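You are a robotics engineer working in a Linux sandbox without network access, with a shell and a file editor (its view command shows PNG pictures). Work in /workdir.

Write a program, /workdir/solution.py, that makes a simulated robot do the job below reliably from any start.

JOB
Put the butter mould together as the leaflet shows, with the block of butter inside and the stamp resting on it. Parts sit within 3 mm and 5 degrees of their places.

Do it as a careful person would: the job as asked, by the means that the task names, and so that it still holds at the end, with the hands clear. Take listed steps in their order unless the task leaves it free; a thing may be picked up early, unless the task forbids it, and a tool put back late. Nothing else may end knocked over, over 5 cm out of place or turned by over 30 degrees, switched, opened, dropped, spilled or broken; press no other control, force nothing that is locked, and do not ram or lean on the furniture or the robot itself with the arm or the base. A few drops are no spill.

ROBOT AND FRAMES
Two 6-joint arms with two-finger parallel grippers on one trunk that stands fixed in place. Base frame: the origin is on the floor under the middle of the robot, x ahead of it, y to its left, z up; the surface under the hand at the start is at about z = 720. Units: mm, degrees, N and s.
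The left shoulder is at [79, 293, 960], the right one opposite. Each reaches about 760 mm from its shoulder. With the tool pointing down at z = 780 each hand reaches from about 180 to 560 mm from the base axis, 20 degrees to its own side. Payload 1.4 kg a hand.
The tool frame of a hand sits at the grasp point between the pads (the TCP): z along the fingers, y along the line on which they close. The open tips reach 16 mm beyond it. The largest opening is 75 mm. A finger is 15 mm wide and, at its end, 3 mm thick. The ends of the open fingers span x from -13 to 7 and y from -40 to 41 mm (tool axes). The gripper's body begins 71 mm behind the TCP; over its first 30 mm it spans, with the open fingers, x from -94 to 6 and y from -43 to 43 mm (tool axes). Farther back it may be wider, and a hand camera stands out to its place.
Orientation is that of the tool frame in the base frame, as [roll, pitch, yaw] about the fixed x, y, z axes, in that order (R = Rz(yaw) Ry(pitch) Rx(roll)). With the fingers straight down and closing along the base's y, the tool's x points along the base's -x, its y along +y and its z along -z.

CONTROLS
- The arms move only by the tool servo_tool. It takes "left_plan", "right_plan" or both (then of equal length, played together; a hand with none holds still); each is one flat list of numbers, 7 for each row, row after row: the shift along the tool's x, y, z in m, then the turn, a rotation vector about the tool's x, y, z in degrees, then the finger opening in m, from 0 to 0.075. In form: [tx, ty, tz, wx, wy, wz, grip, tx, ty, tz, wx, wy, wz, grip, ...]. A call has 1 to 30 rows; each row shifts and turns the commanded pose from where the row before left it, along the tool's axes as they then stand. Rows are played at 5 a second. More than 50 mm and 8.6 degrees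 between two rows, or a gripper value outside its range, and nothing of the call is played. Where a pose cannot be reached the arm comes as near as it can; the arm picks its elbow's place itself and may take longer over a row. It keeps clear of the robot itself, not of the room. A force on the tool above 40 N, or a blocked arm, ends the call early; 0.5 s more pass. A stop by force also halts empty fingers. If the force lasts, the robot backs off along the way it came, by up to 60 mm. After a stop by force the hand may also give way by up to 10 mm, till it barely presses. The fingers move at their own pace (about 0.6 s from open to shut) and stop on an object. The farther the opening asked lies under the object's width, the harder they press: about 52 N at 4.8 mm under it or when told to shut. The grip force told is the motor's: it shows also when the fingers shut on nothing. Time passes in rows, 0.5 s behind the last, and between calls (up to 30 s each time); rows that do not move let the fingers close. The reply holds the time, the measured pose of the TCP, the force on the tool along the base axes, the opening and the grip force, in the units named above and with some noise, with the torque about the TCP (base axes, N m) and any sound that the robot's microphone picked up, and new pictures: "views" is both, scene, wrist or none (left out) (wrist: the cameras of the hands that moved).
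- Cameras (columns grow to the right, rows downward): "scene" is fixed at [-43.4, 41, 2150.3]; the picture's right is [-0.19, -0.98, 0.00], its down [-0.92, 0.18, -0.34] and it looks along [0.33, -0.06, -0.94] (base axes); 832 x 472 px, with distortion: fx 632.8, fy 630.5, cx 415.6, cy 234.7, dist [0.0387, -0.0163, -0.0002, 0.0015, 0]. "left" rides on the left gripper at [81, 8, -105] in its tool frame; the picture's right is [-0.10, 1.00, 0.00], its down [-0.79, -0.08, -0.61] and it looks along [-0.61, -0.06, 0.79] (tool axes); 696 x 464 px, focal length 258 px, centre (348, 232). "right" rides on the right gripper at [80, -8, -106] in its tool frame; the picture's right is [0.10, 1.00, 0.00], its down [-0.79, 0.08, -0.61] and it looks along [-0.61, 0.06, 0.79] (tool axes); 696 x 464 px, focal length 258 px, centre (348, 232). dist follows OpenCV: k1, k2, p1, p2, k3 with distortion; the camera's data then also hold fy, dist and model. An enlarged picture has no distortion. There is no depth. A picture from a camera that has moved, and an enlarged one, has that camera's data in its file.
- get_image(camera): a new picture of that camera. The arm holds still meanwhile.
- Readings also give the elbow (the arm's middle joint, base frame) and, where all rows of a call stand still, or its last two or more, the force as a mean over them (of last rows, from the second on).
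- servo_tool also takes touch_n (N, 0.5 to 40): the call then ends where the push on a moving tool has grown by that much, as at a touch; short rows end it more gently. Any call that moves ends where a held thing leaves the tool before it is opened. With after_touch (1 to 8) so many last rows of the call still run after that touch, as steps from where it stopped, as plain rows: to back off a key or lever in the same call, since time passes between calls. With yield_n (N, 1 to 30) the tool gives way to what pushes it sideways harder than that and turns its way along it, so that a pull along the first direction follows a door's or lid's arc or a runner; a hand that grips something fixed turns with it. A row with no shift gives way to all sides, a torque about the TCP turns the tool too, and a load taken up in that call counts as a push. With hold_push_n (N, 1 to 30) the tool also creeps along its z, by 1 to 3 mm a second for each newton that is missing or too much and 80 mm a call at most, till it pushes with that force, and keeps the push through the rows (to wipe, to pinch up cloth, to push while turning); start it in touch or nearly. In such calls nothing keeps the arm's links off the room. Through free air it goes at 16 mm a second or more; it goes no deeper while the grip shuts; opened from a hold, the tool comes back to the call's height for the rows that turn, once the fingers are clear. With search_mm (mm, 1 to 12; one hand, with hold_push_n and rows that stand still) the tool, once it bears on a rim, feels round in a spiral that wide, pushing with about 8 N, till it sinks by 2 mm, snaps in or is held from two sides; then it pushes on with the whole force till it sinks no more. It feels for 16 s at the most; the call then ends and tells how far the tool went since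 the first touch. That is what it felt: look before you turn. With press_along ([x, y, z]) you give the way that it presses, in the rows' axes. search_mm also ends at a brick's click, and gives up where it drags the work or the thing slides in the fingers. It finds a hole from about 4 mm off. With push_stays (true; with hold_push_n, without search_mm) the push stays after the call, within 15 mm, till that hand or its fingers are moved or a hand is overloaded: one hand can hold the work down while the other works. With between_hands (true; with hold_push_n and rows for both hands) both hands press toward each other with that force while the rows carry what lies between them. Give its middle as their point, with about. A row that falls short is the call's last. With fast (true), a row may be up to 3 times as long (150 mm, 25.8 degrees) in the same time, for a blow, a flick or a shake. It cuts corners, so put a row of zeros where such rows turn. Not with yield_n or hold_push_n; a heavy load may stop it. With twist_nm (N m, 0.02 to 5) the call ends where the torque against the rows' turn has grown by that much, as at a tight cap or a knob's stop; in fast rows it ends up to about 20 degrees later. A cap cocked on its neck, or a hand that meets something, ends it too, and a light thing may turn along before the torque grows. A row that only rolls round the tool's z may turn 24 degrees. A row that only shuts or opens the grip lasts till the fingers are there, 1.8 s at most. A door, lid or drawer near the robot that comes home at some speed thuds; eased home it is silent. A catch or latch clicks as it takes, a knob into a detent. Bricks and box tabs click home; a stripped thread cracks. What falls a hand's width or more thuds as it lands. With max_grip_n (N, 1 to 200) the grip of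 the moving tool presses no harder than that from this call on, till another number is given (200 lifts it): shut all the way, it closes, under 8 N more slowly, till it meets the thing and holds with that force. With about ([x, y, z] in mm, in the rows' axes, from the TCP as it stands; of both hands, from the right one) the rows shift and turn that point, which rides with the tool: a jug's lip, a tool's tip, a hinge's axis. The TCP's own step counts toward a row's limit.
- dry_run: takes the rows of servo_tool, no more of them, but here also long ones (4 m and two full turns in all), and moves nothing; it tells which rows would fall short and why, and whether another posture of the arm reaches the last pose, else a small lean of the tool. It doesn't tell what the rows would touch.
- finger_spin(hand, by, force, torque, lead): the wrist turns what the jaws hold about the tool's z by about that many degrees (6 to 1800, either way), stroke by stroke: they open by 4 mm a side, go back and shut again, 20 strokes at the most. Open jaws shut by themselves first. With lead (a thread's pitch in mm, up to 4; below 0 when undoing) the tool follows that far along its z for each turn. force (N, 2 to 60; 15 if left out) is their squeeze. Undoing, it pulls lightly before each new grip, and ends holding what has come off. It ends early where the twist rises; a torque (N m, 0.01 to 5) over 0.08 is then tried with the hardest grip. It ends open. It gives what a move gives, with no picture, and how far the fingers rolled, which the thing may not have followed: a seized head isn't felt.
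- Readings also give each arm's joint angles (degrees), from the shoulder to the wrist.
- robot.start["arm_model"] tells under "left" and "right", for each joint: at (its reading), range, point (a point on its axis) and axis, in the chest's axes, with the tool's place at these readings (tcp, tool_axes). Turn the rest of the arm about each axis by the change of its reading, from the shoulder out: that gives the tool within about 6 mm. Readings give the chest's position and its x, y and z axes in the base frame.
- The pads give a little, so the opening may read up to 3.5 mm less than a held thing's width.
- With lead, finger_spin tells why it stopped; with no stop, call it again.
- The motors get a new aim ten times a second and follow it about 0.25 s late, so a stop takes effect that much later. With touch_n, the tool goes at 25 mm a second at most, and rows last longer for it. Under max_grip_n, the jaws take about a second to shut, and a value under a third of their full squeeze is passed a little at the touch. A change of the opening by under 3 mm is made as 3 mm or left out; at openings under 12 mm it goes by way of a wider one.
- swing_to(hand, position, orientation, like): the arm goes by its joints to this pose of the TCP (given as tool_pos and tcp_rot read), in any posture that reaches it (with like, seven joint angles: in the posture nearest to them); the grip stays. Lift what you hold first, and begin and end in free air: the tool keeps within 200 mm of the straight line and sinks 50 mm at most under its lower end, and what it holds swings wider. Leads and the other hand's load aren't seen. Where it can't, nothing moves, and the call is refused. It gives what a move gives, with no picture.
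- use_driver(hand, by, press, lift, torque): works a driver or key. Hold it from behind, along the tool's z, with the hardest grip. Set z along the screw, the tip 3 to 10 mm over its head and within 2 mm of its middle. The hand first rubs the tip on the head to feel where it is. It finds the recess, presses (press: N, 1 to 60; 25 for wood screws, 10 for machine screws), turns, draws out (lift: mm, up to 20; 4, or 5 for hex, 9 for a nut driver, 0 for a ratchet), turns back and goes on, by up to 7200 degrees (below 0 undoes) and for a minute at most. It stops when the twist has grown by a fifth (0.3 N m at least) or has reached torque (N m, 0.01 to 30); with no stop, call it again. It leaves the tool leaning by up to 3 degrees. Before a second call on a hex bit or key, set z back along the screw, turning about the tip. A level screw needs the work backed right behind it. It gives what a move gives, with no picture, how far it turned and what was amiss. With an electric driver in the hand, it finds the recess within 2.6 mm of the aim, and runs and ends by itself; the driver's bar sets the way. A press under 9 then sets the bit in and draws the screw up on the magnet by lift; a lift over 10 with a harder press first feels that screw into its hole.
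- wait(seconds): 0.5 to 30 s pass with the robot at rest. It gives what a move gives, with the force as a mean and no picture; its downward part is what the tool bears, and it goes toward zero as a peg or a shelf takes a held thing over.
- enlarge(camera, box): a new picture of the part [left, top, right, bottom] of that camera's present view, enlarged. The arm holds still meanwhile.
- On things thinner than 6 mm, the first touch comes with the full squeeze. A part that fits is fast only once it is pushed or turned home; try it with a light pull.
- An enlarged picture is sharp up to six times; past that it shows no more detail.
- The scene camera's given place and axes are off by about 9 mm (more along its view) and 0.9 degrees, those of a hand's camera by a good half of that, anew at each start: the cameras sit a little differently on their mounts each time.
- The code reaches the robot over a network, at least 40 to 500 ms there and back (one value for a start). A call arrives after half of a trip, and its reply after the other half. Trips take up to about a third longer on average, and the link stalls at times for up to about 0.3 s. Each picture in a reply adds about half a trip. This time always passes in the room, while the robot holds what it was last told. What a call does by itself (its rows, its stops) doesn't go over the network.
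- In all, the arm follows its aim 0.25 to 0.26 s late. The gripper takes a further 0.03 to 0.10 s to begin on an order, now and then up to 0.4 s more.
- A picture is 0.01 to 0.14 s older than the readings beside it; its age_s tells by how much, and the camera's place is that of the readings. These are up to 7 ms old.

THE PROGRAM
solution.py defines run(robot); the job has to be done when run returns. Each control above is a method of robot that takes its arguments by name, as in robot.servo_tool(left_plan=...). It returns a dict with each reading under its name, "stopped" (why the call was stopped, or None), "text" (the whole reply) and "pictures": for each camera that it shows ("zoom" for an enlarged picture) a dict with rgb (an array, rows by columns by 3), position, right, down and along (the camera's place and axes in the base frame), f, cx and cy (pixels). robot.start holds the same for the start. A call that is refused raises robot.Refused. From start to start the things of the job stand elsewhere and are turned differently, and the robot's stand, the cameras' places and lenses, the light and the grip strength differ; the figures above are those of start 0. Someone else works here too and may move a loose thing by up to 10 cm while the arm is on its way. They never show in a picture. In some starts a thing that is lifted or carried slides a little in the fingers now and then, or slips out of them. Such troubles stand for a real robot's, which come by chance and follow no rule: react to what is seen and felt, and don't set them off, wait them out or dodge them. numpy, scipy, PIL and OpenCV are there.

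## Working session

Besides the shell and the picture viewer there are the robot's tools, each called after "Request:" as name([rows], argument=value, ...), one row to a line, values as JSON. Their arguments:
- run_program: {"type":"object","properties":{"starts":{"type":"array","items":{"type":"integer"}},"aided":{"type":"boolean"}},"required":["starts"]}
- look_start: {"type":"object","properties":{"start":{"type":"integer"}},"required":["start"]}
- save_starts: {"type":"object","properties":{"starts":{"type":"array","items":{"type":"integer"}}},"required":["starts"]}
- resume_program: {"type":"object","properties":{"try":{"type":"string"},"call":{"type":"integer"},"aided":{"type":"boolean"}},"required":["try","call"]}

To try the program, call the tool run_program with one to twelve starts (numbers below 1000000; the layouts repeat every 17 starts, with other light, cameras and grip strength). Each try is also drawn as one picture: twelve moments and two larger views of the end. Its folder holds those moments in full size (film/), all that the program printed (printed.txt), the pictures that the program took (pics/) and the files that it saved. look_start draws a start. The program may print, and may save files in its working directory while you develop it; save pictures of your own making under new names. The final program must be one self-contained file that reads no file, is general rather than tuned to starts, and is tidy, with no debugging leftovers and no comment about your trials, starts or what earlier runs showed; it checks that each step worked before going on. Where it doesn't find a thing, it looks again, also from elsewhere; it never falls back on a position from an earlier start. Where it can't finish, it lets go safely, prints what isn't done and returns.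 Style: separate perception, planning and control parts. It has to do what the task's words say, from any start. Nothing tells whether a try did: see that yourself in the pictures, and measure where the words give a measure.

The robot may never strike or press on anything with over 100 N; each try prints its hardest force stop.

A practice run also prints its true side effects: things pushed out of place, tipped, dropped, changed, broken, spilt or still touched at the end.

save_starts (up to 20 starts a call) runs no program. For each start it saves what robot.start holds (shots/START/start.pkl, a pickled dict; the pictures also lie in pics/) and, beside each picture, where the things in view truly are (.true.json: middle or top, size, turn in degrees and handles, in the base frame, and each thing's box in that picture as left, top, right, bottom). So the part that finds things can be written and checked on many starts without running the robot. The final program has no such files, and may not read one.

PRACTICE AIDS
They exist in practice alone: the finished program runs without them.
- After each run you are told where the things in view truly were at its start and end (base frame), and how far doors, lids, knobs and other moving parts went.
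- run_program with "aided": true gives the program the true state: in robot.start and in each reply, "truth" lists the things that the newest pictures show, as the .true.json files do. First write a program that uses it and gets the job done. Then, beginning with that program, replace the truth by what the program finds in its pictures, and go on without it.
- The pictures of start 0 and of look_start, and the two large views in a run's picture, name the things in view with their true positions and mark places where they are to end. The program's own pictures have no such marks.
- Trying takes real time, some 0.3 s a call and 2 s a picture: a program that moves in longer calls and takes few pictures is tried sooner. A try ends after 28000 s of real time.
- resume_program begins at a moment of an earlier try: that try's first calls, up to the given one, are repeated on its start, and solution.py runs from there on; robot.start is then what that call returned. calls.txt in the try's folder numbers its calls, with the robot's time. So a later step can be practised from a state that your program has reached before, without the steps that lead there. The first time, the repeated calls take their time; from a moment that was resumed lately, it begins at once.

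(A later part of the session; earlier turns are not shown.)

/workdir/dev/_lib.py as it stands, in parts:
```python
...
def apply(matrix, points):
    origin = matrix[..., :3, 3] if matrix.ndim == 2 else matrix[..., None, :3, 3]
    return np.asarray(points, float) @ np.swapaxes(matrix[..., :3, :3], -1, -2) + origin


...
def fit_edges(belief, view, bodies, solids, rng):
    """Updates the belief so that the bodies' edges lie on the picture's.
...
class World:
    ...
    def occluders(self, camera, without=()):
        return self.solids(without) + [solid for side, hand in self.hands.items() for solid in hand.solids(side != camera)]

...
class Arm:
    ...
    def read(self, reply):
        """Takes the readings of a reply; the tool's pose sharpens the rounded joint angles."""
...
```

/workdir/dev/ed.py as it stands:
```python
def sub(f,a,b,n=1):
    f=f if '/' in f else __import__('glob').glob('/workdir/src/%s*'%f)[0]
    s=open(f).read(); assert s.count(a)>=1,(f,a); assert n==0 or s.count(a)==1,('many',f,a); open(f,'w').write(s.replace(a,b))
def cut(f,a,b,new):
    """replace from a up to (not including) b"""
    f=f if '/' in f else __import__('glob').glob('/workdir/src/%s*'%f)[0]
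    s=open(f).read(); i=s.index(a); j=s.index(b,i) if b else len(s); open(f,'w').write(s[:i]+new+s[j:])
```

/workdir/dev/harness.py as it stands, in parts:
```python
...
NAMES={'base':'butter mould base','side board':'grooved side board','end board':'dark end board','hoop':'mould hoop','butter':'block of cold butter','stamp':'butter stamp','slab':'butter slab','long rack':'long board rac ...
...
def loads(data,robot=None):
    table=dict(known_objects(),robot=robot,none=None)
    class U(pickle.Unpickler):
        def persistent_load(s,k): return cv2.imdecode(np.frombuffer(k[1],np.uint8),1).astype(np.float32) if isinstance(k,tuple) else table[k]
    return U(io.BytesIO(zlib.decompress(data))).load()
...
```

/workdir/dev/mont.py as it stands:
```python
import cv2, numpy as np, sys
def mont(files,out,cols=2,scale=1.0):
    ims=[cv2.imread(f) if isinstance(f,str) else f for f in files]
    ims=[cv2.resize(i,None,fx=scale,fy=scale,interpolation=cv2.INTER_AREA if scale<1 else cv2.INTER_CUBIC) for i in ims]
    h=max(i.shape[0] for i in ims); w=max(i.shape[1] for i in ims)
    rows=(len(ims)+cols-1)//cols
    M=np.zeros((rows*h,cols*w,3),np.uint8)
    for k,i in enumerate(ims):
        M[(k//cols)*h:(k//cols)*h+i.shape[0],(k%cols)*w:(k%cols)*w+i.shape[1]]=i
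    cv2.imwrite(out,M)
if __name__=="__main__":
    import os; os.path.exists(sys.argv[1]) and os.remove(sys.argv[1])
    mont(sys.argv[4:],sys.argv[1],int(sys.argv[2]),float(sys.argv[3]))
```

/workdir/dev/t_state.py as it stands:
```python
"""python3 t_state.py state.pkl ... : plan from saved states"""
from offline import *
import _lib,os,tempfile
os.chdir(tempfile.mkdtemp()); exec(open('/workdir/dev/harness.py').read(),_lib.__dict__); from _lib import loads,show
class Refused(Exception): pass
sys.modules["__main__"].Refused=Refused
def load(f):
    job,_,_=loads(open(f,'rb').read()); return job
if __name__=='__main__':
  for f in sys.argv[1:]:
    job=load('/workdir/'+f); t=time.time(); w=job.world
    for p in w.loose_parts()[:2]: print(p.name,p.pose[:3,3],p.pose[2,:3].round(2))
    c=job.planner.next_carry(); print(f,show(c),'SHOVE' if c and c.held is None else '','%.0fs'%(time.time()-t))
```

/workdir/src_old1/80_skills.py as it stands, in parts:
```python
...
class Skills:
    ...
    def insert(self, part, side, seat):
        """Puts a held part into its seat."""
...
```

```bash
cd /workdir && cat src/30_fit.py src/20_shape.py
```

```text
# ----------------------------------------------------------------------------
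# Perception
# ----------------------------------------------------------------------------

class Link:
    """An uncertain transform. Chains of links place the cameras and the parts."""

    def __init__(self, value):
        self.value, self.slots = value, None

    def matrix(self):
        return self.value

    def basis(self):
        """The twist, in the link's own frame, for a unit change of each parameter."""
        return np.eye(6)

    def moved(self, value, change):
        return value @ from_twist(change)


def chain_pose(chain):
    return functools.reduce(np.matmul, (link.matrix() for link in chain))


class Belief:
    """The joint uncertainty of all links (an error-state Kalman filter)."""

    def __init__(self):
        self.links, self.covariance = [], np.zeros((0, 0))

    def add(self, link, spread):
        link.slots = slice(6 * len(self.links), 6 * len(self.links) + 6)
        self.links.append(link)
        self.covariance = np.pad(self.covariance, (0, 6))
        self.loosen(link, spread)
        return link

    def loosen(self, link, spread, axes=np.eye(4)):
        root = adjoint(axes) * np.asarray(spread, float)
        self.covariance[link.slots, link.slots] += root @ root.T

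    def reset(self, link, value):
        link.value = value
        self.covariance[link.slots, :] = self.covariance[:, link.slots] = 0

    def attach(self, link, change):
        """Moves a link's end by an exact transform."""
        carry = np.eye(len(self.covariance))
        carry[link.slots, link.slots] = adjoint(inverse(change))
        link.value, self.covariance = link.value @ change, carry @ self.covariance @ carry.T

    def save(self):
        return [link.value for link in self.links], self.covariance.copy()

    def restore(self, saved, change=None):
        self.covariance = saved[1].copy()
        for link, value in zip(self.links, saved[0]):
            link.value = value if change is None else link.moved(value, change[link.slots])

    def jacobian(self, chain):
        """How the end of a chain twists (robot's frame) with every parameter."""
        result, frame = np.zeros((6, len(self.covariance))), np.eye(4)
        for link in chain:
            frame = frame @ link.matrix()
            result[:, link.slots] += adjoint(frame) @ link.basis()
        return result

    def spread(self, chain, other):
        """The standard deviations of one chain's end against another's, in its own frame."""
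        relative = adjoint(inverse(chain_pose(chain))) @ (self.jacobian(chain) - self.jacobian(other))
        return np.sqrt(np.diag(relative @ self.covariance @ relative.T))

    def sighted(self, chain, camera, spread):
        """Notes that a chain's end lies within `spread` mm of the camera's sight line to where it is believed to be."""
        origin = chain_pose(chain)[:3, 3]
        ray = origin - chain_pose(camera)[:3, 3]
        relative = adjoint(shift(*-origin))[:3] @ (self.jacobian(chain) - self.jacobian(camera))
        rows = (np.eye(3) - np.outer(ray, ray) / (ray @ ray)) @ relative
        shared = rows @ self.covariance
        self.covariance = self.covariance - shared.T @ np.linalg.solve(shared @ rows.T + spread ** 2 * np.eye(3), shared)


class Body:
    """A shape at the end of a chain of links."""

    def __init__(self, name, shape, link):
        self.name, self.shape, self.link, self.parent = name, shape, link, None

    @property
    def chain(self):
        return (self.parent.chain if self.parent else []) + [self.link]

    @property
    def pose(self):
        return chain_pose(self.chain)


class View:
    """An undistorted picture, taken by the camera at the end of a chain."""

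    def __init__(self, camera, picture, chain):
        self.camera, self.chain, rgb = camera, chain, np.ascontiguousarray(picture["rgb"])
        self.focal = np.array([picture["f"], picture.get("fy", picture["f"])], float)
        self.centre = np.array([picture["cx"], picture["cy"]], float) - 0.5
        if np.any(picture.get("dist", 0)):
            matrix = np.vstack([np.c_[np.diag(self.focal), self.centre], (0, 0, 1)])
            rgb = cv2.undistort(rgb, matrix, np.array(picture["dist"], float))
        self.size = np.array(rgb.shape[1::-1])
        self.image = cv2.GaussianBlur(rgb.astype(np.float32), (0, 0), 0.7)

    @property
    def pose(self):
        return chain_pose(self.chain)

    def pixels(self, in_camera):
        return in_camera[..., :2] / np.maximum(in_camera[..., 2:], 1) * self.focal + self.centre

    def project(self, points):
        return self.pixels(apply(inverse(self.pose), points))

    def shows(self, pixels, margin=0):
        return ((pixels >= margin) & (pixels <= self.size - 1 - margin)).all(axis=-1)

    def colours(self, pixels):
        pixels = pixels.astype(np.float32)
        return cv2.remap(self.image, pixels[..., 0], pixels[..., 1], cv2.INTER_LINEAR, borderMode=cv2.BORDER_REPLICATE)


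def free_sight(points, eye, solids):
    """What share of the way to each point lies in front of all solids. A solid is a pose and its boxes."""
    shares = np.ones(len(points))
    for frame, boxes in solids:
        local = inverse(frame)
        ends, start = apply(local, points), apply(local, eye)
        hull = np.array([[boxes[:, 0].min(axis=0), boxes[:, 1].max(axis=0)]])
        suspects = np.flatnonzero(first_hits(hull, start, ends) < shares)
        if len(suspects):
            shares[suspects] = np.minimum(shares[suspects], first_hits(boxes, start, ends[suspects]))
    return shares


def hidden(points, eye, solids):
    return free_sight(points, eye, solids) < 1


class EdgeSamples:
    """The visible edge points of some bodies, and how they move across their edges in a picture."""

    def __init__(self, belief, view, bodies, solids):
        camera, camera_jacobian = view.pose, belief.jacobian(view.chain)
        parts = [self._of_body(view, camera, body, solids, belief.jacobian(body.chain) - camera_jacobian)
                 for body in bodies]
        self.owner = np.concatenate([np.full(len(part[0]), i) for i, part in enumerate(parts)])
        self.pixel, self.normal, self.jacobian, self.outline, self.noise = map(np.concatenate, zip(*parts))

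    @staticmethod
    def _of_body(view, camera, body, solids, twist_jacobian):
        shape, frame, eye = body.shape, body.pose, camera[:3, 3]
        to_camera = inverse(camera) @ frame
        index, points, outline = shape.edges_from(apply(inverse(frame), eye))
        outward = (shape.face_a + shape.face_b)[index]
        keep = view.shows(view.pixels(apply(to_camera, points)), 3) & (outline | (shape.radius == 0))
        keep[keep] = ~hidden(apply(frame, (shape.points[index] + 0.05 * outward)[keep]), eye, solids)
        index, points, outline, outward = index[keep], points[keep], outline[keep], outward[keep]
        seen = apply(to_camera, points)
        pixel = view.pixels(seen)
        tangent = view.pixels(apply(to_camera, points + 0.1 * shape.along[index])) - pixel
        normal = tangent[:, ::-1] * (1, -1) / (np.linalg.norm(tangent, axis=1, keepdims=True) + 1e-9)
        beside = view.pixels(apply(to_camera, points + 0.1 * outward)) - pixel
        normal *= np.where((beside * normal).sum(1) < 0, -1, 1)[:, None]
        slope = normal * view.focal / seen[:, 2:]
        gradient = np.c_[slope, -(slope * seen[:, :2]).sum(1) / seen[:, 2]]
        by_twist = np.c_[gradient, np.radians(np.cross(seen, gradient))]
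        # The samples of one edge share its error, so each counts for less the more there are.
        shared = 0.15 ** 2 + ((0.08 + 0.1 * shape.radius) * view.focal[0] / seen[:, 2]) ** 2
        noise = 0.4 ** 2 + shared * np.bincount(shape.edge[index], minlength=1)[shape.edge[index]]
        return pixel, normal, by_twist @ adjoint(inverse(camera)) @ twist_jacobian, outline, noise

    def peaks(self, view, reach, step):
        """Strengths and exact offsets of the picture's edges on a line across each sample."""
        offsets = step * np.arange(-math.ceil(reach / step) - 2, math.ceil(reach / step) + 3)
        line = self.pixel[:, None] + offsets[None, :, None] * self.normal[:, None]
        tangent = self.normal[:, None, ::-1] * (1, -1)
        profile = sum(view.colours(line + t * tangent) for t in (-1.5, 0, 1.5)) / 3
        contrast = np.linalg.norm(profile[:, 2:] - profile[:, :-2], axis=2) / (2 * step)
        before, here, after = contrast[:, :-2], contrast[:, 1:-1], contrast[:, 2:]
        is_peak = (here > before) & (here >= after) & view.shows(line[:, 2:-2], 1)
        strength = is_peak * np.clip((here / (25 + profile[:, 2:-2].mean(axis=2)) - 0.015) / 0.06, 0, 1)
        exact = offsets[2:-2] + is_peak * step * 0.5 * (before - after) / np.minimum(before - 2 * here + after, -1e-9)
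        return strength.astype(np.float32), exact.astype(np.float32)


def search_edges(samples, view, root, rng):
    """Tries many shifts that the belief allows and lets each slide to the nearest edges; gives the best."""
    count, motion = len(samples.pixel), samples.jacobian @ root
    effects, modes = np.linalg.eigh(motion.T @ motion)
    rank = int(np.clip((effects > 0.09 * count).sum(), 1, 12))
    motion = (motion @ modes[:, -rank:]).astype(np.float32)
    typical = np.percentile(np.linalg.norm(motion, axis=1), 70)
    strength, exact = samples.peaks(view, np.clip(3 * typical + 4, 6, 150), 1.0)
    strength *= np.where(samples.outline, 1.0, 0.6)[:, None].astype(np.float32)
    middle, rows = strength.shape[1] // 2, np.arange(count)
    products = (motion[:, :, None] * motion[:, None, :]).reshape(count, -1)
    guesses = rng.normal(size=(int(np.clip(60 * typical, 40, 900)), rank)).astype(np.float32)
    guesses[0] = 0
    evidence = min(0.3, 60 / count)
    for width in np.geomspace(max(1.2, 0.3 * typical), 1.2, 5):
        kernel = np.exp(-0.5 * (np.arange(-math.ceil(3 * width), math.ceil(3 * width) + 1) / width) ** 2)[None]
        mass, moment = (cv2.filter2D(a, -1, kernel, borderType=cv2.BORDER_CONSTANT) for a in (strength, strength * exact))
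        target, trust = moment / np.maximum(mass, 1e-4), mass / (mass + 0.3)
        for _ in range(3):
            cells = np.clip(np.rint(guesses @ motion.T).astype(int) + middle, 0, 2 * middle)
            weights = trust[rows, cells] * (evidence / width ** 2)
            normal = (weights @ products).reshape(-1, rank, rank) + np.eye(rank)
            guesses = np.linalg.solve(normal, ((weights * target[rows, cells]) @ motion)[..., None])[..., 0].astype(np.float32)
        cells = np.clip(np.rint(guesses @ motion.T).astype(int) + middle, 0, 2 * middle)
        score = 2 * evidence * trust[rows, cells].sum(axis=1) - 0.5 * (guesses ** 2).sum(axis=1)
        guesses = guesses[np.argsort(-score)[:max(20, len(guesses) // 2)]]
    return modes[:, -rank:] @ guesses[0]


def fit_edges(belief, view, bodies, solids, rng):
    """Updates the belief so that the bodies' edges lie on the picture's.

    Returns, for each body, the share of its visible edges that the picture bears out, and their number of samples.
    """
    prior = belief.save()
    values, vectors = np.linalg.eigh(belief.covariance)
    root = vectors * np.sqrt(np.maximum(values, 0))
    change = np.zeros(len(root))
    for stage, reach in enumerate((None, 5, 3, 2, 1.5)):
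        samples = EdgeSamples(belief, view, bodies, solids())
        if len(samples.pixel) < 12:
            belief.restore(prior)
            return [(0.0, 0)] * len(bodies)
        if reach is None:
            change = search_edges(samples, view, root, rng)
        else:
            strength, exact = samples.peaks(view, reach, 0.5)
            best = (strength * np.exp(-0.5 * (exact / (0.6 * reach)) ** 2)).argmax(axis=1)
            strength, offset = (a[np.arange(len(best)), best] for a in (strength, exact))
            motion, step = samples.jacobian @ root, np.zeros(len(root))
            for _ in range(3):
                miss = offset - motion @ step
                weights = strength / samples.noise / (1 + (miss / (0.3 * reach)) ** 2) ** 2
                information = (motion.T * weights) @ motion + np.eye(len(root))
                step = np.linalg.solve(information, motion.T @ (weights * offset) - change)
            change = change + step
        belief.restore(prior, root @ change)
    belief.covariance = root @ np.linalg.solve(information, root.T)
    borne_out = (strength > 0.15) & (np.abs(offset - motion @ step) < 1.0)
    counts = np.where(samples.outline, 1.0, 0.3 + 0.7 * borne_out)
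    owned = [samples.owner == i for i in range(len(bodies))]
    return [(borne_out[own].sum() / max(counts[own].sum(), 1), int(own.sum())) for own in owned]


def groove_evidence(view, place, solids):
    """How strongly a view shows a side board's grooves on the face where its model has them; negative for the other.

    Each probe is a line of points across a groove's place, on a face or on the top edge, with plain wood at both ends.
    """
    spots = [(3.5, 70, 0, 1)] * 3 + [(6, z, 1, 0) for z in range(25, 70, 10)]
    probes = [([(x + step, sign * y, z) for step in (-9.5, -2.5, 0, 2.5, 9.5)], (0, sign * out, up), -sign)
              for x in (52, -52) for sign in (1, -1) for y, z, out, up in spots]
    eye, total = view.pose[:3, 3], 0.0
    for points, normal, vote in probes:
        points = apply(place, points)
        pixels, ray = view.project(points), eye - points[2]
        if (ray @ place[:3, :3] @ normal > 0.35 * np.linalg.norm(ray) and np.linalg.norm(pixels[0] - pixels[-1]) > 16
                and view.shows(pixels).all() and not hidden(points, eye, solids).any()):
            light = np.log(view.colours(pixels[None])[0].mean(axis=1) + 10)
            contrast = np.abs(light[1:-1, None] - light[[0, -1]]).min(axis=1).max()
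            total += vote * np.clip(contrast / 0.14 - 1, -1, 1)
    return total
# ----------------------------------------------------------------------------
# Models of the robot and of the parts
# ----------------------------------------------------------------------------

class Shape:
    """A solid made of boxes, with points sampled along its edges. Its bulk takes up room but gives no edges."""

    def __init__(self, boxes, bulk=(), radius=0.0, spacing=4.0):
        self.boxes, self.bulk = np.array(boxes), np.array(bulk)
        self.solid = np.array(list(boxes) + list(bulk))
        self.radius, self.spacing = radius, spacing
        self.corners = box_corners(self.solid).reshape(-1, 3)
        self.middle = (self.corners.min(axis=0) + self.corners.max(axis=0)) / 2
        self.balls = fill_with_balls(self.solid)
        samples = [sample for axis in range(3) for sample in self._edges_along(axis, spacing)]
        self.points, self.along, self.face_a, self.face_b, self.convex, self.edge = (
            np.array(column) for column in zip(*samples))
        self.edge = np.unique(self.edge, axis=0, return_inverse=True)[1].ravel()

    def squeezed(self, axis, width):
        """The same shape, pressed together along one axis."""
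        boxes, sides = self.boxes.copy(), self.boxes[..., axis]
        boxes[..., axis] = sides.mean() + (sides - sides.mean()) * min(width / np.ptp(sides), 1)
        return Shape(boxes, self.bulk, self.radius, self.spacing)

    def turned(self, axis, degrees):
        """A turn about its middle."""
        return shift(*self.middle) @ turn(axis, degrees) @ shift(*-self.middle)

    def surface(self, count, rng):
        """Points spread evenly over its outside, and the normals there."""
        sizes = self.solid[:, 1] - self.solid[:, 0]
        areas = (sizes.prod(axis=1, keepdims=True) / sizes).ravel()
        owner, axis = np.divmod(rng.choice(len(areas), 4 * count, p=areas / areas.sum()), 3)
        normals = np.eye(3)[axis] * rng.choice((-1, 1), (len(axis), 1))
        low, high = self.solid[owner].swapaxes(0, 1)
        points = np.clip(rng.uniform(low, high) + sizes.max() * normals, low, high)
        first_owner = np.argmax([box_distance(one[None], points) < 1e-6 for one in self.solid], axis=0)
        keep = np.flatnonzero((first_owner == owner) & (box_distance(self.solid, points + 0.01 * normals) > 0))[:count]
        return points[keep], normals[keep]

    def _edges_along(self, axis, spacing):
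        """Where one, or three, of the four quadrants round a grid line are solid, it is an edge."""
        along, across, upward = np.roll(np.eye(3), -axis, axis=0)
        cuts = [np.unique(self.boxes @ direction) for direction in (along, across, upward)]
        signs = np.array([(1, 1), (1, -1), (-1, 1), (-1, -1)])
        for b, c in itertools.product(cuts[1], cuts[2]):
            origin = b * across + c * upward
            probes = origin + 0.01 * signs @ np.array([across, upward])
            spans = [(low, high, tuple(box_distance(self.boxes, probes + along * (low + high) / 2) < 0))
                     for low, high in zip(cuts[0], cuts[0][1:])]
            for filled, run in itertools.groupby(spans, key=lambda span: span[2]):
                if sum(filled) not in (1, 3):
                    continue
                run, convex = list(run), sum(filled) == 1
                low, high = run[0][0] + self.radius + 1, run[-1][1] - self.radius - 1
                out = -signs[filled.index(True)] if convex else signs[filled.index(False)]
                count = max(2, round((high - low) / spacing))
                for t in low + (np.arange(count) + 0.5) / count * (high - low):
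                    yield origin + t * along, along, out[0] * across, out[1] * upward, convex, (axis, b, c, low)

    def edges_from(self, eye):
        """The edge samples that face `eye`: their indices, their places, and which are outline."""
        rays = eye - self.points
        front_a, front_b = (rays * self.face_a).sum(1) > 0, (rays * self.face_b).sum(1) > 0
        facing = np.where(self.convex, front_a | front_b, front_a & front_b)
        outline, points = front_a != front_b, self.points
        if self.radius:
            bisector = self.face_a + self.face_b
            sideways = np.cross(rays, self.along)
            sideways *= np.sign((sideways * bisector).sum(1, keepdims=True))
            normal = np.where(outline[:, None], sideways, bisector)
            normal /= np.linalg.norm(normal, axis=1, keepdims=True) + 1e-9
            points = points + self.radius * (normal - bisector)
        index = np.flatnonzero(facing)
        return index, points[index], outline[index]
```

```bash
cd /workdir && python3 dev/mont.py /tmp/m.jpg 3 0.75 runs/037_start48/ov_02[2-7].jpg; ls runs/037_start48/fit_* | head -40 | tr '\n' ' '; ls runs | tail -40 | tr '\n' ' '; ls runs/*/fit_*.pkl | wc -l; nproc; df -h . | tail -1
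```

```text
runs/037_start48/fit_006.pkl runs/037_start48/fit_010.pkl runs/037_start48/fit_013.pkl runs/037_start48/fit_014.pkl runs/037_start48/fit_017.pkl runs/037_start48/fit_023.pkl runs/037_start48/fit_032.pkl runs/037_start48/fit_034.pkl runs/037_start48/fit_036.pkl runs/037_start48/fit_044.pkl runs/037_start48/fit_045.pkl runs/037_start48/fit_054.pkl runs/037_start48/fit_056.pkl runs/037_start48/fit_057.pkl runs/037_start48/fit_058.pkl runs/037_start48/fit_059.pkl runs/037_start48/fit_060.pkl runs/037_start48/fit_061.pkl runs/037_start48/fit_062.pkl runs/037_start48/fit_063.pkl runs/037_start48/fit_064.pkl runs/037_start48/fit_065.pkl runs/037_start48/fit_066.pkl runs/037_start48/fit_067.pkl runs/037_start48/fit_068.pkl runs/037_start48/fit_072.pkl runs/037_start48/fit_074.pkl runs/037_start48/fit_078.pkl runs/037_start48/fit_084.pkl runs/037_start48/fit_085.pkl 026_start10 026_start11 026_start5 027_start0 027_start11 028_start0 028_start10 028_start11 028_start5 029_start0 029_start10 029_start11 029_start4 029_start5 030_start0 030_start11 030_start17 030_start34 031_start0 031_start11 031_start17 032_start0 032_start11 032_start17 032_start19 032_start21 032_start26 033_start0 033_start11 033_start26 034_start10 034_start15 035_start2 036_start1 037_start41 037_start45 037_start46 037_start47 037_start48 037_start50 608
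2
/dev/vda        252G  5.8G   76G   8% /
```

View /tmp/m.jpg

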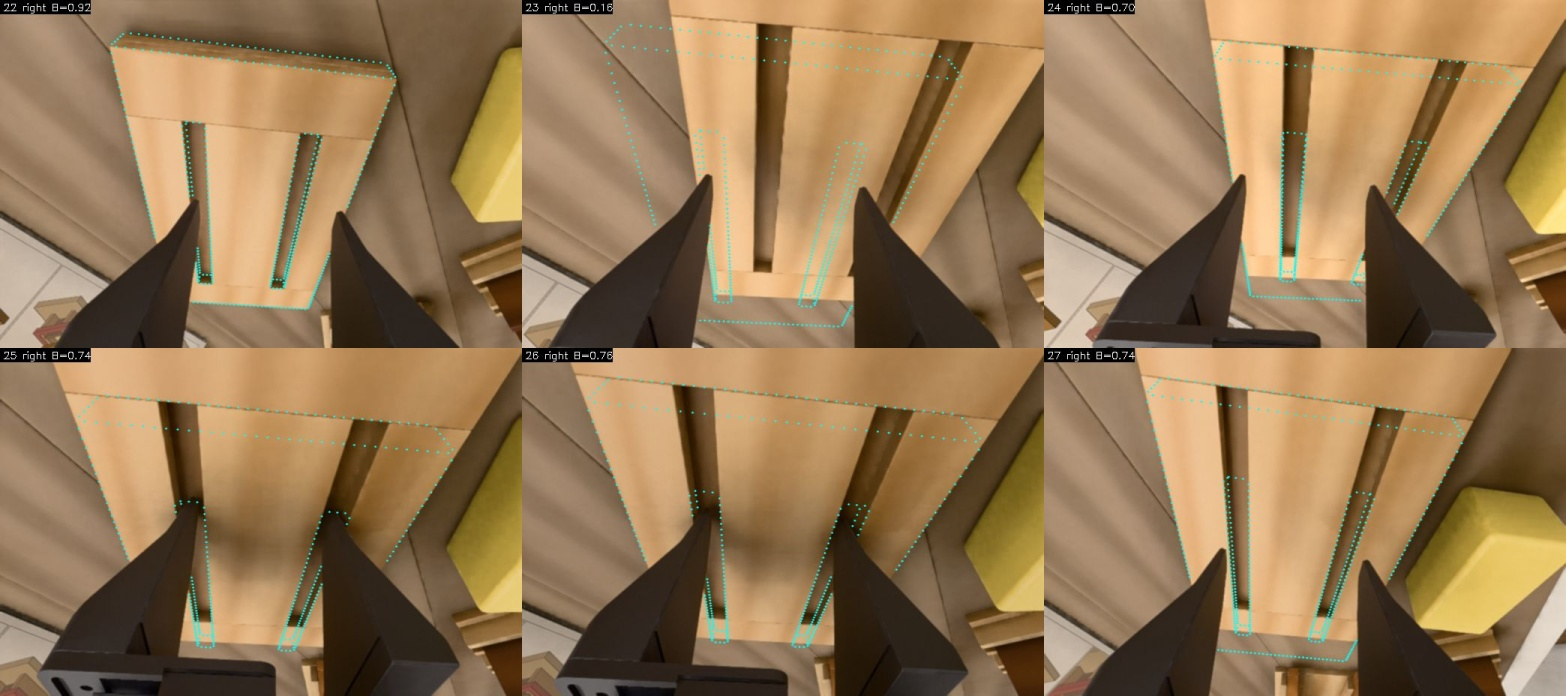

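```bash
cd /workdir && for d in runs/*/; do n=$(ls $d/fit_*.pkl 2>/dev/null | wc -l); [ $n -gt 0 ] && echo -n "$(basename $d):$n "; done; echo; ls dev; cat dev/t_fit.py 2>/dev/null
```

```text
015_start0:15 015_start2:3 015_start3:30 015_start5:10 015_start6:4 015_start9:22 022_start0:4 022_start10:30 022_start2:13 022_start3:30 022_start4:7 022_start7:2 022_start8:24 022_start9:20 023_start1:9 023_start10:30 023_start11:30 023_start2:19 023_start3:23 023_start5:17 023_start6:9 023_start9:21 024_start0:3 024_start10:1 024_start11:3 025_start10:2 025_start11:2 025_start4:3 025_start5:2 026_start0:2 026_start10:3 026_start11:2 026_start5:3 028_start0:2 028_start11:3 028_start5:3 029_start0:3 029_start10:1 029_start11:2 029_start4:2 029_start5:2 030_start0:2 030_start11:2 030_start17:3 030_start34:4 031_start0:2 031_start11:3 031_start17:2 032_start0:2 032_start11:3 032_start17:3 032_start19:5 032_start21:4 032_start26:2 036_start1:22 037_start41:11 037_start45:30 037_start46:12 037_start47:30 037_start48:30 037_start50:20 
_lib.py
all_detect.sh
all_plan.sh
attempts.py
basic.py
brief.sh
build.py
colours.py
drops.py
ed.py
fallback_034.py
fingers.py
fingers2.py
harness.py
kb.py
kin.py
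kp.py
lay.png
lay.py
laydraw.py
layouts.py
m1.png
m2.png
meas1.py
measure.py
mont.py
moves.py
offline.py
resume.sh
span.sh
t8.py
t_base.py
t_body.py
t_cal.py
t_cand.py
t_detect.py
t_fallen.py
t_find.py
t_grip.py
t_grip2.py
t_ins.py
t_leaf.py
t_leaf2.py
t_plan.py
t_prec.py
t_prec2.py
t_prec3.py
t_state.py
t_survey.py
t_way.py
t_way2.py
truth.py
x_fric.py
x_joint.py
x_stiff.py
```

```bash
cd /workdir && grep -h -B4 "lies otherwise\|is not where it was in take" runs/03*/log.txt | grep -v grooves | cut -c1-140 | head -90
```

```text
[22 34s]    look 22 r Bu=1.00 Bu(1,1,-0)
[24 37s]    look 23 r Bu=0.13 Bu(-52,86,8)
[25 37s]    look 24 r Bu=0.12 Bu(-52,86,8)
[26 37s]    look 25 l Bu=0.36 Bu(-52,86,8)
[26 37s] MISHAP the butter is not where it was in take
--
[34 69s] === PLAN side board left cost 0.7 [-3.   0.3 61.  -3.   0.   0. ] SEAT [ 0.  33.5]
[37 76s]    look 26 l LR=0.85 S=0.77 S=0.85 LR(10,4,-0) S(10,4,0)
[37 76s] MISHAP the side board lies otherwise than thought in take
--
[193 399s]    look 84 l S=0.59 S(-8,11,9)
[194 399s]    look 85 l S=0.67 S(-4,6,14)
[194 399s] MISHAP the side board lies otherwise than thought in take
--
[195 404s] === PLAN side board left cost 10.9 [ 42.7   0.   55.4  89.2   4.  154.5] SEAT [ -0.  -33.5]
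[198 408s]    look 86 l S=0.33 S(-4,6,21)
[199 408s]    look 87 l S=0.22 S(-4,6,21)
[200 408s]    look 88 r S=0.44 S(-4,6,21)
[200 408s] MISHAP the side board is not where it was in take
--
[36 82s] === PLAN side board left cost 0.8 [ 24.9  -0.   59.6  31.3  -0.  177.3] SEAT [ 0.  33.5]
[40 96s]    look 26 l LR=0.94 S=0.73 S=0.90 LR(0,1,0) S(1,0,0)
[40 96s] MISHAP the side board lies otherwise than thought in take
--
[102 255s]  survey 75 lost []
[102 255s] === PLAN side board right cost 8.6 [ -6.2  12.7  35.  -86.  -31.3  31.3] TABLE [ 619.5 -169.6] [159.7 150.8] x
[105 296s]    look 76 r S=0.93 S(-2,7,-2)
[105 296s] MISHAP the side board lies otherwise than thought in take
--
[175 449s]  SEATED side board
[175 449s] === PLAN side board right cost 12.8 [-54.5  11.6  35.  -83.7 -39.   39. ] TABLE [ 436.1 -528.1] [553.1 179.3] x
[178 461s]    look 97 r S=0.92 S(-4,7,-2)
[178 461s] MISHAP the side board lies otherwise than thought in take
--
[19 8s] === PLAN side board left cost 1.4 [ 24.9  -0.   59.6  31.3  -0.  177.3] SEAT [ -0.  -33.5]
[22 26s]    look 22 l LR=0.79 S=0.82 S=0.88 LR(7,2,0) S(6,1,0)
[22 26s] MISHAP the side board lies otherwise than thought in take
--
[143 306s]  SEATED side board
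[143 306s] === PLAN side board left cost 24.3 [  88.6   17.4   49.5 -108.   -48.9  -12.7] SHOVE [501.7 164.5] [32.1  0. ] y
[147 321s]    look 91 l S=0.87 S(5,2,-0)
[147 321s] MISHAP the side board lies otherwise than thought in _advance
--
[184 389s]  survey 133 lost []
[184 389s] === PLAN side board right cost 7.2 [-54.2   7.7  34.8 -90.7 -30.3  33. ] TABLE [425.6  97.6] [108.  134.7] x
[187 409s]    look 134 r S=0.90 S(5,-0,0)
[187 409s] MISHAP the side board lies otherwise than thought in take
--
[438 896s]    look 246 r E=0.81 E(5,8,-9)
[440 898s]    look 247 l E=0.77 E(4,7,-9)
[443 903s]    look 248 l E=0.65 E(4,7,-9)
[444 903s]    look 249 l E=0.74 E(6,-2,-14)
[444 903s] MISHAP the end board lies otherwise than thought in _advance
```

```bash
cd /workdir && python3 - <<'EOF'
import sys; sys.path.insert(0,'dev')
from ed import *
sub('30','''self.pixel, self.normal, self.jacobian, self.outline, self.noise = map(np.concatenate, zip(*parts))''','''self.pixel, self.normal, self.jacobian, self.outline, self.noise, self.along = map(np.concatenate, zip(*parts))''')
sub('30','''@ twist_jacobian, outline, noise
''','''@ twist_jacobian, outline, noise, shape.along[index]
''')
sub('30','''    counts = np.where(samples.outline, 1.0, 0.3 + 0.7 * borne_out)
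    owned = [samples.owner == i for i in range(len(bodies))]
    return [(borne_out[own].sum() / max(counts[own].sum(), 1), int(own.sum())) for own in owned]
''','''    return [(samples.support(borne_out, i), int((samples.owner == i).sum())) for i in range(len(bodies))]
''')
sub('30','''        return strength.astype(np.float32), exact.astype(np.float32)
''','''        return strength.astype(np.float32), exact.astype(np.float32)

    def support(self, borne_out, body):
        """The share of a body's edges that are borne out; less if it could lie elsewhere along one of its axes."""
        counts = np.where(self.outline | borne_out, 1.0, 0.3) * (self.owner == body)
        share, across = counts @ borne_out / max(counts.sum(), 1), counts * (self.along != 1).T
        WEAK.append((share,((across @ borne_out + 10 * share) / (across.sum(axis=1) + 10)).min(),counts.sum()))
        return share
WEAK=[]
''')
EOF
cat > dev/t_weak.py <<'EOF'
from t_state import *
rows=[]
for f in sorted(glob.glob('/workdir/runs/03[2-7]*/fit_*.pkl')):
    try: w,view,bodies,truth=loads(open(f,'rb').read())
    except Exception as e: print(f,e); continue
    _lib.WEAK.clear()
    try: res=fit_edges(w.belief,view,bodies,lambda:w.occluders(view.camera),w.rng)
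    except Exception as e: continue
    for b,(s,k,n) in zip(bodies,_lib.WEAK):
        T=[t for t in truth if t['name']==NAMES.get(b.name)]
        if not T or n<12: continue
        c=apply(b.pose,b.shape.middle); e=min(np.linalg.norm(c-t['centre']) for t in T)
        rows.append((b.name,view.camera,s,k,n,e,f[14:],int(f[-7:-4])))
pickle.dump(rows,open('/tmp/weak.pkl','wb'))
import collections
by=collections.defaultdict(list)
for r in rows:
    if r[2]>0.55 and r[7]>21: by[r[0],r[5]>14].append(r)
for k in sorted(by):
    d=np.array([r[2]-r[3] for r in by[k]]); print(k,len(d),'share',np.percentile([r[2]*100 for r in by[k]],[5,50,95]),'weak',np.percentile([r[3]*100 for r in by[k]],[0,5,50,95,100]),'drop',np.percentile(d*100,[5,50,95,100]))
EOF
cd dev; time python3 t_weak.py
```

```text
Traceback (most recent call last):
  File "/workdir/dev/t_weak.py", line 6, in <module>
    _lib.WEAK.clear()
    ^^^^
NameError: name '_lib' is not defined

real	0m0.566s
user	0m0.626s
sys	0m0.060s
```

```bash
cd /workdir/dev; sed -i '1a import _lib' t_weak.py; time python3 t_weak.py
```

```text
('base', np.False_) 19 share [56.8 67.5 93. ] weak [28.8 34.7 63.6 92.  93.8] drop [ 1.   4.6 25.6 27.8]
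('base', np.True_) 11 share [57.8 67.  68.8] weak [45.  47.  54.2 59.1 61.8] drop [ 7.2 12.9 17.6 17.7]
('butter', np.False_) 19 share [ 71.4  98.  100. ] weak [ 62.4  64.9  96.8 100.  100. ] drop [0.  1.3 8.6 8.9]
('end board', np.False_) 57 share [58.9 90.3 98.3] weak [ 42.4  48.2  87.8  97.7 100. ] drop [ 0.5  3.  14.3 24.2]
('end board', np.True_) 5 share [55.2 60.2 69. ] weak [39.7 42.6 58.  65.3 67. ] drop [ 1.2  2.5 14.7 16.3]
('hoop', np.False_) 19 share [80.2 92.9 99.6] weak [60.5 77.4 90.7 99.3 99.8] drop [ 0.1  1.  13.  28.4]
('long rack', np.False_) 19 share [64.9 77.8 94.4] weak [39.8 48.8 69.6 89.7 91.3] drop [ 1.3  7.7 22.5 25.4]
('long rack', np.True_) 1 share [56.7 56.7 56.7] weak [55.8 55.8 55.8 55.8 55.8] drop [1. 1. 1. 1.]
('short rack', np.False_) 22 share [63.6 85.4 91.9] weak [40.4 41.  76.5 89.6 89.9] drop [ 1.9  6.5 22.2 33.1]
('side board', np.False_) 55 share [ 58.3  88.6 100. ] weak [ 33.6  39.8  85.  100.  100. ] drop [ 0.   3.2 18.7 34.3]
('side board', np.True_) 7 share [59.2 61.7 67.8] weak [34.9 35.2 44.8 57.6 58.2] drop [ 4.1 23.3 26.9 27.5]
('slab', np.False_) 17 share [70.5 83.3 98.9] weak [65.7 66.  73.2 97.2 99.6] drop [ 0.9  8.3 11.7 12.6]
('stamp', np.False_) 16 share [ 86.1  94.4 100. ] weak [ 67.1  78.5  93.  100.  100. ] drop [ 0.   0.9  8.4 10.6]
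('stamp', np.True_) 2 share [56.  58.7 61.3] weak [38.9 39.6 46.3 53.1 53.8] drop [ 8.2 12.3 16.4 16.9]
real	0m12.330s
user	0m23.959s
sys	0m0.203s
```

```bash
cd /workdir && python3 - <<'EOF'
import sys; sys.path.insert(0,'dev')
from ed import *
sub('30',''', self.noise, self.along = map''',''', self.noise = map''')
sub('30','''outline, noise, shape.along[index]''','''outline, noise''')
sub('30','''    return [(samples.support(borne_out, i), int((samples.owner == i).sum())) for i in range(len(bodies))]
''','''    counts = np.where(samples.outline, 1.0, 0.3 + 0.7 * borne_out)
    owned = [samples.owner == i for i in range(len(bodies))]
    return [(borne_out[own].sum() / max(counts[own].sum(), 1), int(own.sum())) for own in owned]
''')
cut('30','''
    def support(self, borne_out''','''

def search_edges''','')
EOF
cat src/35_detect.py; cat dev/t_find.py; ls runs/037_start48/find_* runs/037_start50/find_* runs/037_start47/find_*| tr '\n' ' '
```

```text
class ColourMaps:
    """How well each pixel of a view fits each material, from 0 to 1."""

    TO_FEATURES = np.array([[0.2, 0.25, 0.05], [1, -1, 0], [0, 0.8, -0.8]], np.float32).T
    ANY_COLOUR = 4e-4

    def __init__(self, view, solids):
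        self.view = view
        gain = np.float32(TABLE_COLOUR / self._table_colour(solids))
        features = (view.image * gain) @ self.TO_FEATURES
        self.fits = np.array([self._likelihood(features, material, 255 * gain) for material in MATERIALS])
        rivals = [self.fits[1:].max(axis=0)] + [self.fits[0]] * (len(MATERIALS) - 1)
        maps = [fit / (fit + rival + self.ANY_COLOUR) for fit, rival in zip(self.fits, rivals)]
        self.plain = self.maps = np.pad(maps, ((0, 0), (1, 1), (1, 1)), constant_values=0.3)

    def _table_colour(self, solids):
        points = np.array(list(itertools.product(range(300, 650, 8), range(-450, 350, 8), [TABLE + 1])))
        pixels = self.view.project(points)
        bare = self.view.shows(pixels) & ~hidden(points, self.view.pose[:3, 3], solids)
        return np.median(self.view.colours(pixels[bare][None])[0], axis=0) if bare.sum() > 50 else np.array(TABLE_COLOUR)

    def _likelihood(self, features, material, brightest):
        shades, nearest = np.minimum(np.float32(material.shades), brightest) @ self.TO_FEATURES, np.float32(np.inf)
        for light, dark in zip(shades, shades[1:]):
            offset, step = features - light, dark - light
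            offset -= np.clip(offset @ step / (step @ step + 1), 0, 1)[..., None] * step
            nearest = np.minimum(nearest, np.einsum("...i,...i", offset, offset))
        return (1 + nearest / (8 * material.scatter ** 2)) ** -5 / material.scatter ** 2

    def discount(self, solids):
        """Lets the pixels that known solids cover count for less."""
        covered = np.zeros(self.plain.shape[1:], np.uint8)
        for frame, boxes in solids:
            for corners in apply(inverse(self.view.pose) @ frame, box_corners(boxes)):
                if corners[:, 2].min() > 20:
                    cv2.fillConvexPoly(covered, cv2.convexHull(np.int32(self.view.pixels(corners) + 1.5)), 1)
        self.maps = self.plain * np.float32(1 - 0.5 * covered)
        self.maps[0, covered > 0] = 0.6

    def cells(self, places, points):
        pixels = self.view.pixels(apply(inverse(self.view.pose) @ places, points))
        return tuple(np.moveaxis(np.clip(pixels + 1.5, 0, self.view.size + 1).astype(np.int32), -1, 0)[::-1])


class Template:
    """Groups of points of one material each: in some things that stand together (kind, pose), and round them.

    Round them the table should show, and their own material should not.
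    """

    def __init__(self, members, rng):
        def within(boxes, count):
            picks = np.array(boxes)[rng.integers(len(boxes), size=count)]
            return rng.uniform(picks[:, 0], picks[:, 1])

        groups, eyes = [], apply(turn("z", np.arange(0, 360, 45)), [(600, 0, 1000)])[:, 0]
        for kind, place in members:
            shape, others = kind.shape, [(frame, one.shape.solid) for one, frame in members if frame is not place]
            inset = (shape.points - 4 * (shape.face_a + shape.face_b))[shape.convex]
            points = rng.permutation(apply(place, np.vstack([rng.choice(inset, 135), within(shape.boxes, 75)])))
            points = points[np.mean([hidden(points, eye, others) for eye in eyes], axis=0) < 0.3]
            if len(points) > 50:
                groups.append((kind.material, points[:70]))
            if kind.marks:
                groups.append((kind.marks[0], apply(place, within(kind.marks[1], 30))))
        corners = np.vstack([apply(place, kind.shape.corners) for kind, place in members])
        ground = within([(corners.min(axis=0) - 18, corners.max(axis=0) + 18)], 3000) * (1, 1, 0)
        gaps = np.min([box_distance(kind.shape.boxes, apply(inverse(place), ground)) for kind, place in members], axis=0)
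        ring = ground[(gaps > 7) & (gaps < 16)]
        groups += [(TABLE_TOP, ring[:40]), (groups[0][0], ring[40:80])]
        self.points = np.vstack([points for _, points in groups])
        self.materials = np.array([MATERIALS.index(material) for material, points in groups for _ in points])
        self.groups = np.repeat(np.eye(len(groups)), [len(points) for _, points in groups], axis=0)
        self.weights = np.r_[np.full(len(groups) - 2, 0.65 / (len(groups) - 2)), 0.12, 0.23]
        self.inside, self.unwanted = ~self.groups[:, -2:].any(axis=1), self.groups[:, -1]

    def _score(self, values, picks):
        """The groups' mean fits, multiplied so that each of them has to be there."""
        groups, values = self.groups[picks], np.abs(self.unwanted[picks] - values)
        return np.exp(np.log((values @ groups + 0.6) / (groups.sum(axis=0) + 1)) @ self.weights)

    def likely_places(self, colours, rng):
        """Where on the table the things may be: pairs of a score and a pose."""
        def scores(guesses, picks=slice(None)):
            places = shift(guesses[..., 0], guesses[..., 1], TABLE) @ turn("z", guesses[..., 2])
            return self._score(colours.maps[(self.materials[picks], *colours.cells(places, self.points[picks]))], picks)

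        grid = np.stack(np.meshgrid(np.arange(100, 1000, 12.0), np.arange(-800, 700, 12.0), 0), axis=-1).reshape(-1, 3)
        grid[:, 2] = rng.uniform(0, 360, len(grid))
        grid = grid[np.argsort(-scores(grid, self.inside))[:1200], None] + np.outer(np.arange(0, 360, 15), (0, 0, 1))
        grid, seeds = grid.reshape(-1, 3), np.zeros((0, 3))
        for guess in grid[np.argsort(-scores(grid, slice(None, None, 2)))[:3000]]:
            if len(seeds) < 24 and (np.abs((guess - seeds + 180) % 360 - 180) > (30, 30, 25)).any(axis=1).all():
                seeds = np.vstack([seeds, guess])
        for step in (10, 8, 6, 4, 3, 2):
            guesses = seeds[:, None] + step * np.vstack([np.zeros(3), rng.normal(size=(60, 3))])
            seeds = guesses[np.arange(len(seeds)), scores(guesses).argmax(axis=1)]
        return [(score, shift(x, y, TABLE) @ turn("z", yaw)) for score, (x, y, yaw) in zip(scores(seeds), seeds)]

    def match(self, colours, place, own, others):
        """The score at one place, from the points that no solid hides; None if most are out of sight."""
        view, points = colours.view, apply(place, self.points) + (0, 0, 1)
        seen = view.shows(view.project(points)) & ~hidden(points, view.pose[:3, 3], others)
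        if seen[self.inside].mean() < 0.5:
            return None
        for frame, boxes in own:
            seen &= (box_distance(boxes, apply(inverse(frame), points)) < 2) | ~hidden(points, view.pose[:3, 3], [(frame, boxes)])
        return self._score(colours.plain[(self.materials[seen], *colours.cells(place, self.points[seen]))], seen)


class Silhouette:
    """How much of its own colour a part would cover in a picture, where no known thing accounts for that colour."""

    FAR = 4000.0

    def __init__(self, colours, layers):
        """The layers are what is known to be in the picture: pairs of some solids and their material."""
        self.colours, view = colours, colours.view
        pixels = np.dstack(np.meshgrid(*(np.arange(0.5, size, 2) for size in view.size)))
        far = apply(view.pose, self.FAR * np.insert((pixels - view.centre) / view.focal, 2, 1, axis=2)).reshape(-1, 3)
        shares = np.reshape([free_sight(far, view.pose[:3, 3], solids) for solids, _ in layers], (-1, *pixels.shape[:2]))
        whole = np.ix_(np.arange(view.size[1]) // 2, np.arange(view.size[0]) // 2)
        expected = np.array([MATERIALS.index(material) for _, material in layers])[shares.argmin(axis=0)[whole]]
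        rival = np.take_along_axis(colours.fits, expected[None], 0) + colours.fits[0] + colours.ANY_COLOUR
        table = cv2.erode(np.uint8(colours.plain[0] > 0.7), np.ones((5, 5)))
        if table.any():
            cv2.fillConvexPoly(table, cv2.convexHull(cv2.findNonZero(table)), 1)
        self.votes = np.minimum(np.pad((colours.fits - rival) / (colours.fits + rival), ((0, 0), (1, 1), (1, 1))), table)
        self.depth = np.pad(self.FAR * shares.min(axis=0)[whole], 1)

    def evidence(self, places, points, materials):
        """From 1 where the picture shows a point's material to -1 where it doesn't; 0 where the point is hidden."""
        cells = self.colours.cells(places, points)
        depths = apply(inverse(self.colours.view.pose) @ places, points)[..., 2]
        return self.votes[(materials, *cells)] * (depths < self.depth[cells] + 4)

    def score(self, places, points, normals, materials):
        """The evidence of the surface that faces the camera, by its area in the picture."""
        eyes = (inverse(places) @ self.colours.view.pose)[..., :3, 3]
        areas = np.maximum(eyes / np.linalg.norm(eyes, axis=-1, keepdims=True) @ normals.T, 0)
        return 4 * (areas * self.evidence(places, points, materials)).mean(axis=-1)


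def tumbled_places(kind, silhouettes, rng):
    """The poses of all sorts in which a part may lie, the likeliest first; each with the picture that shows it best."""
    points, normals = kind.shape.surface(240, rng)
    materials = np.full(len(points), MATERIALS.index(kind.material))
    if kind.marks:
        materials[box_distance(kind.shape.boxes, points) > 0.5] = MATERIALS.index(kind.marks[0])
    points = points - kind.shape.middle

    def scores(places, count=None):
        surface = points[:count], normals[:count], materials[:count]
        return np.array([silhouette.score(places, *surface) for silhouette in silhouettes]) - 3e-4 * places[..., 2, 3]

    spots = np.mgrid[150:900:8, -700:600:8, TABLE + 6:TABLE + 130:12].reshape(3, -1).T
    evidence = sum(silhouette.evidence(np.eye(4), spots, MATERIALS.index(kind.material)) for silhouette in silhouettes)
    spots = spots[np.argsort(-evidence)[(1500 * rng.random(16000) ** 2).astype(int)]]
    places = pose(Rotation.random(len(spots), rng).as_matrix(), spots) @ shift(*-rng.choice(points, len(spots)).T)
    places = places[np.argsort(-scores(places, 80).sum(axis=0))[:160]]
    for step in (12, 10, 8, 7, 6, 5, 4, 3, 2, 1.5):
        twists = step * np.vstack([np.zeros(6), rng.normal(size=(50, 6)) * rng.random((50, 1))])
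        guesses = places[:, None] @ [from_twist(twist * (1, 1, 1, 2.5, 1.5, 1.5)) for twist in twists]
        totals = scores(guesses).sum(axis=0)
        best = np.argsort(-totals.max(axis=1))[:int(0.85 * len(places))]
        places = guesses[best, totals.argmax(axis=1)[best]]
    return [(silhouettes[best].colours, place @ shift(*-kind.shape.middle))
            for best, place in zip(scores(places).argmax(axis=0), places)]


def distinct(candidates, shape):
    """Leaves out the pairs of a picture and a pose that are much like an earlier one."""
    kept = []
    for source, place in candidates:
        gaps = (np.linalg.norm(apply(place, shape.corners)[:, None] - apply(earlier, shape.corners), axis=2)
                for picture, earlier in kept if picture is source)
        if all(gap.min(axis=1).max() > 15 for gap in gaps):
            kept.append((source, place))
    return kept
"""t_find.py find_NNN.pkl ...: replays a search offline."""
import sys,os; sys.path.insert(0,'/workdir/dev'); os.chdir('/workdir')
files=[os.path.abspath(f) for f in sys.argv[1:]]
import glob
src='\n\n'.join(open(f).read() for f in sorted(glob.glob('/workdir/src/*.py'))+['dev/harness.py'])
os.makedirs('/tmp/off',exist_ok=True); os.chdir('/tmp/off'); exec(compile(src,'all','exec'))
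from mont import mont
tiles=[]
def tile(w,view,th,text):
    im=np.clip(view.image,0,255).astype(np.uint8)[...,::-1]; c=view.project(apply(th.pose,th.shape.middle)); r=max(30,130*view.focal[0]/apply(inverse(view.pose)@th.pose,th.shape.middle)[2]); k=130/r
    im=cv2.warpAffine(im,np.array([[k,0,130-k*c[0]],[0,k,130-k*c[1]]]),(260,260),flags=cv2.INTER_CUBIC)
    for u in EdgeSamples(w.belief,view,[th],w.occluders(view.camera)).pixel: cv2.circle(im,tuple(np.int32(((u-c)*k+130)*16)),10,(255,255,0),-1,cv2.LINE_AA,4)
    cv2.putText(im,text,(4,14),0,0.45,(255,255,255),1); return im
for f in files:
    w,th,views,STATE['truth']=loads(open(f,'rb').read()); t=time.time()
    pics=[ColourMaps(v,w.occluders(v.camera)) for v in views]; prior=w.belief.save(); T=[]; STATE['trials']=[]
    for source,place,fr in w._candidates(th,pics):
        r=w._try_place(th,source,place,fr,pics); T.append((r,STATE['trials'][-1]+truth_error(w,th),w.belief.save())); w.belief.restore(prior)
    T.sort(key=lambda t:-t[0]); name=f.split('start')[-1].replace('/find','').replace('.pkl','')
    print(name,th.name,' '.join(t[1] for t in T[:4]),'%.0fs'%(time.time()-t),flush=True)
    if T: w.belief.restore(T[0][2]); tiles+=[tile(w,v,th,name+' '+T[0][1]) for v in views]
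mont(tiles,'/tmp/m.jpg',6)
runs/037_start47/find_076.pkl runs/037_start47/find_099.pkl runs/037_start47/find_291.pkl runs/037_start47/find_295.pkl runs/037_start47/find_537.pkl runs/037_start47/find_541.pkl runs/037_start47/find_552.pkl runs/037_start47/find_557.pkl runs/037_start47/find_562.pkl runs/037_start47/find_570.pkl runs/037_start47/find_579.pkl runs/037_start47/find_584.pkl runs/037_start47/find_589.pkl runs/037_start47/find_595.pkl runs/037_start48/find_066.pkl runs/037_start48/find_091.pkl runs/037_start48/find_098.pkl runs/037_start48/find_103.pkl runs/037_start48/find_108.pkl runs/037_start48/find_127.pkl runs/037_start48/find_131.pkl runs/037_start48/find_168.pkl runs/037_start48/find_218.pkl runs/037_start48/find_247.pkl runs/037_start50/find_048.pkl runs/037_start50/find_075.pkl runs/037_start50/find_164.pkl runs/037_start50/find_181.pkl runs/037_start50/find_312.pkl runs/037_start50/find_319.pkl runs/037_start50/find_393.pkl 
```

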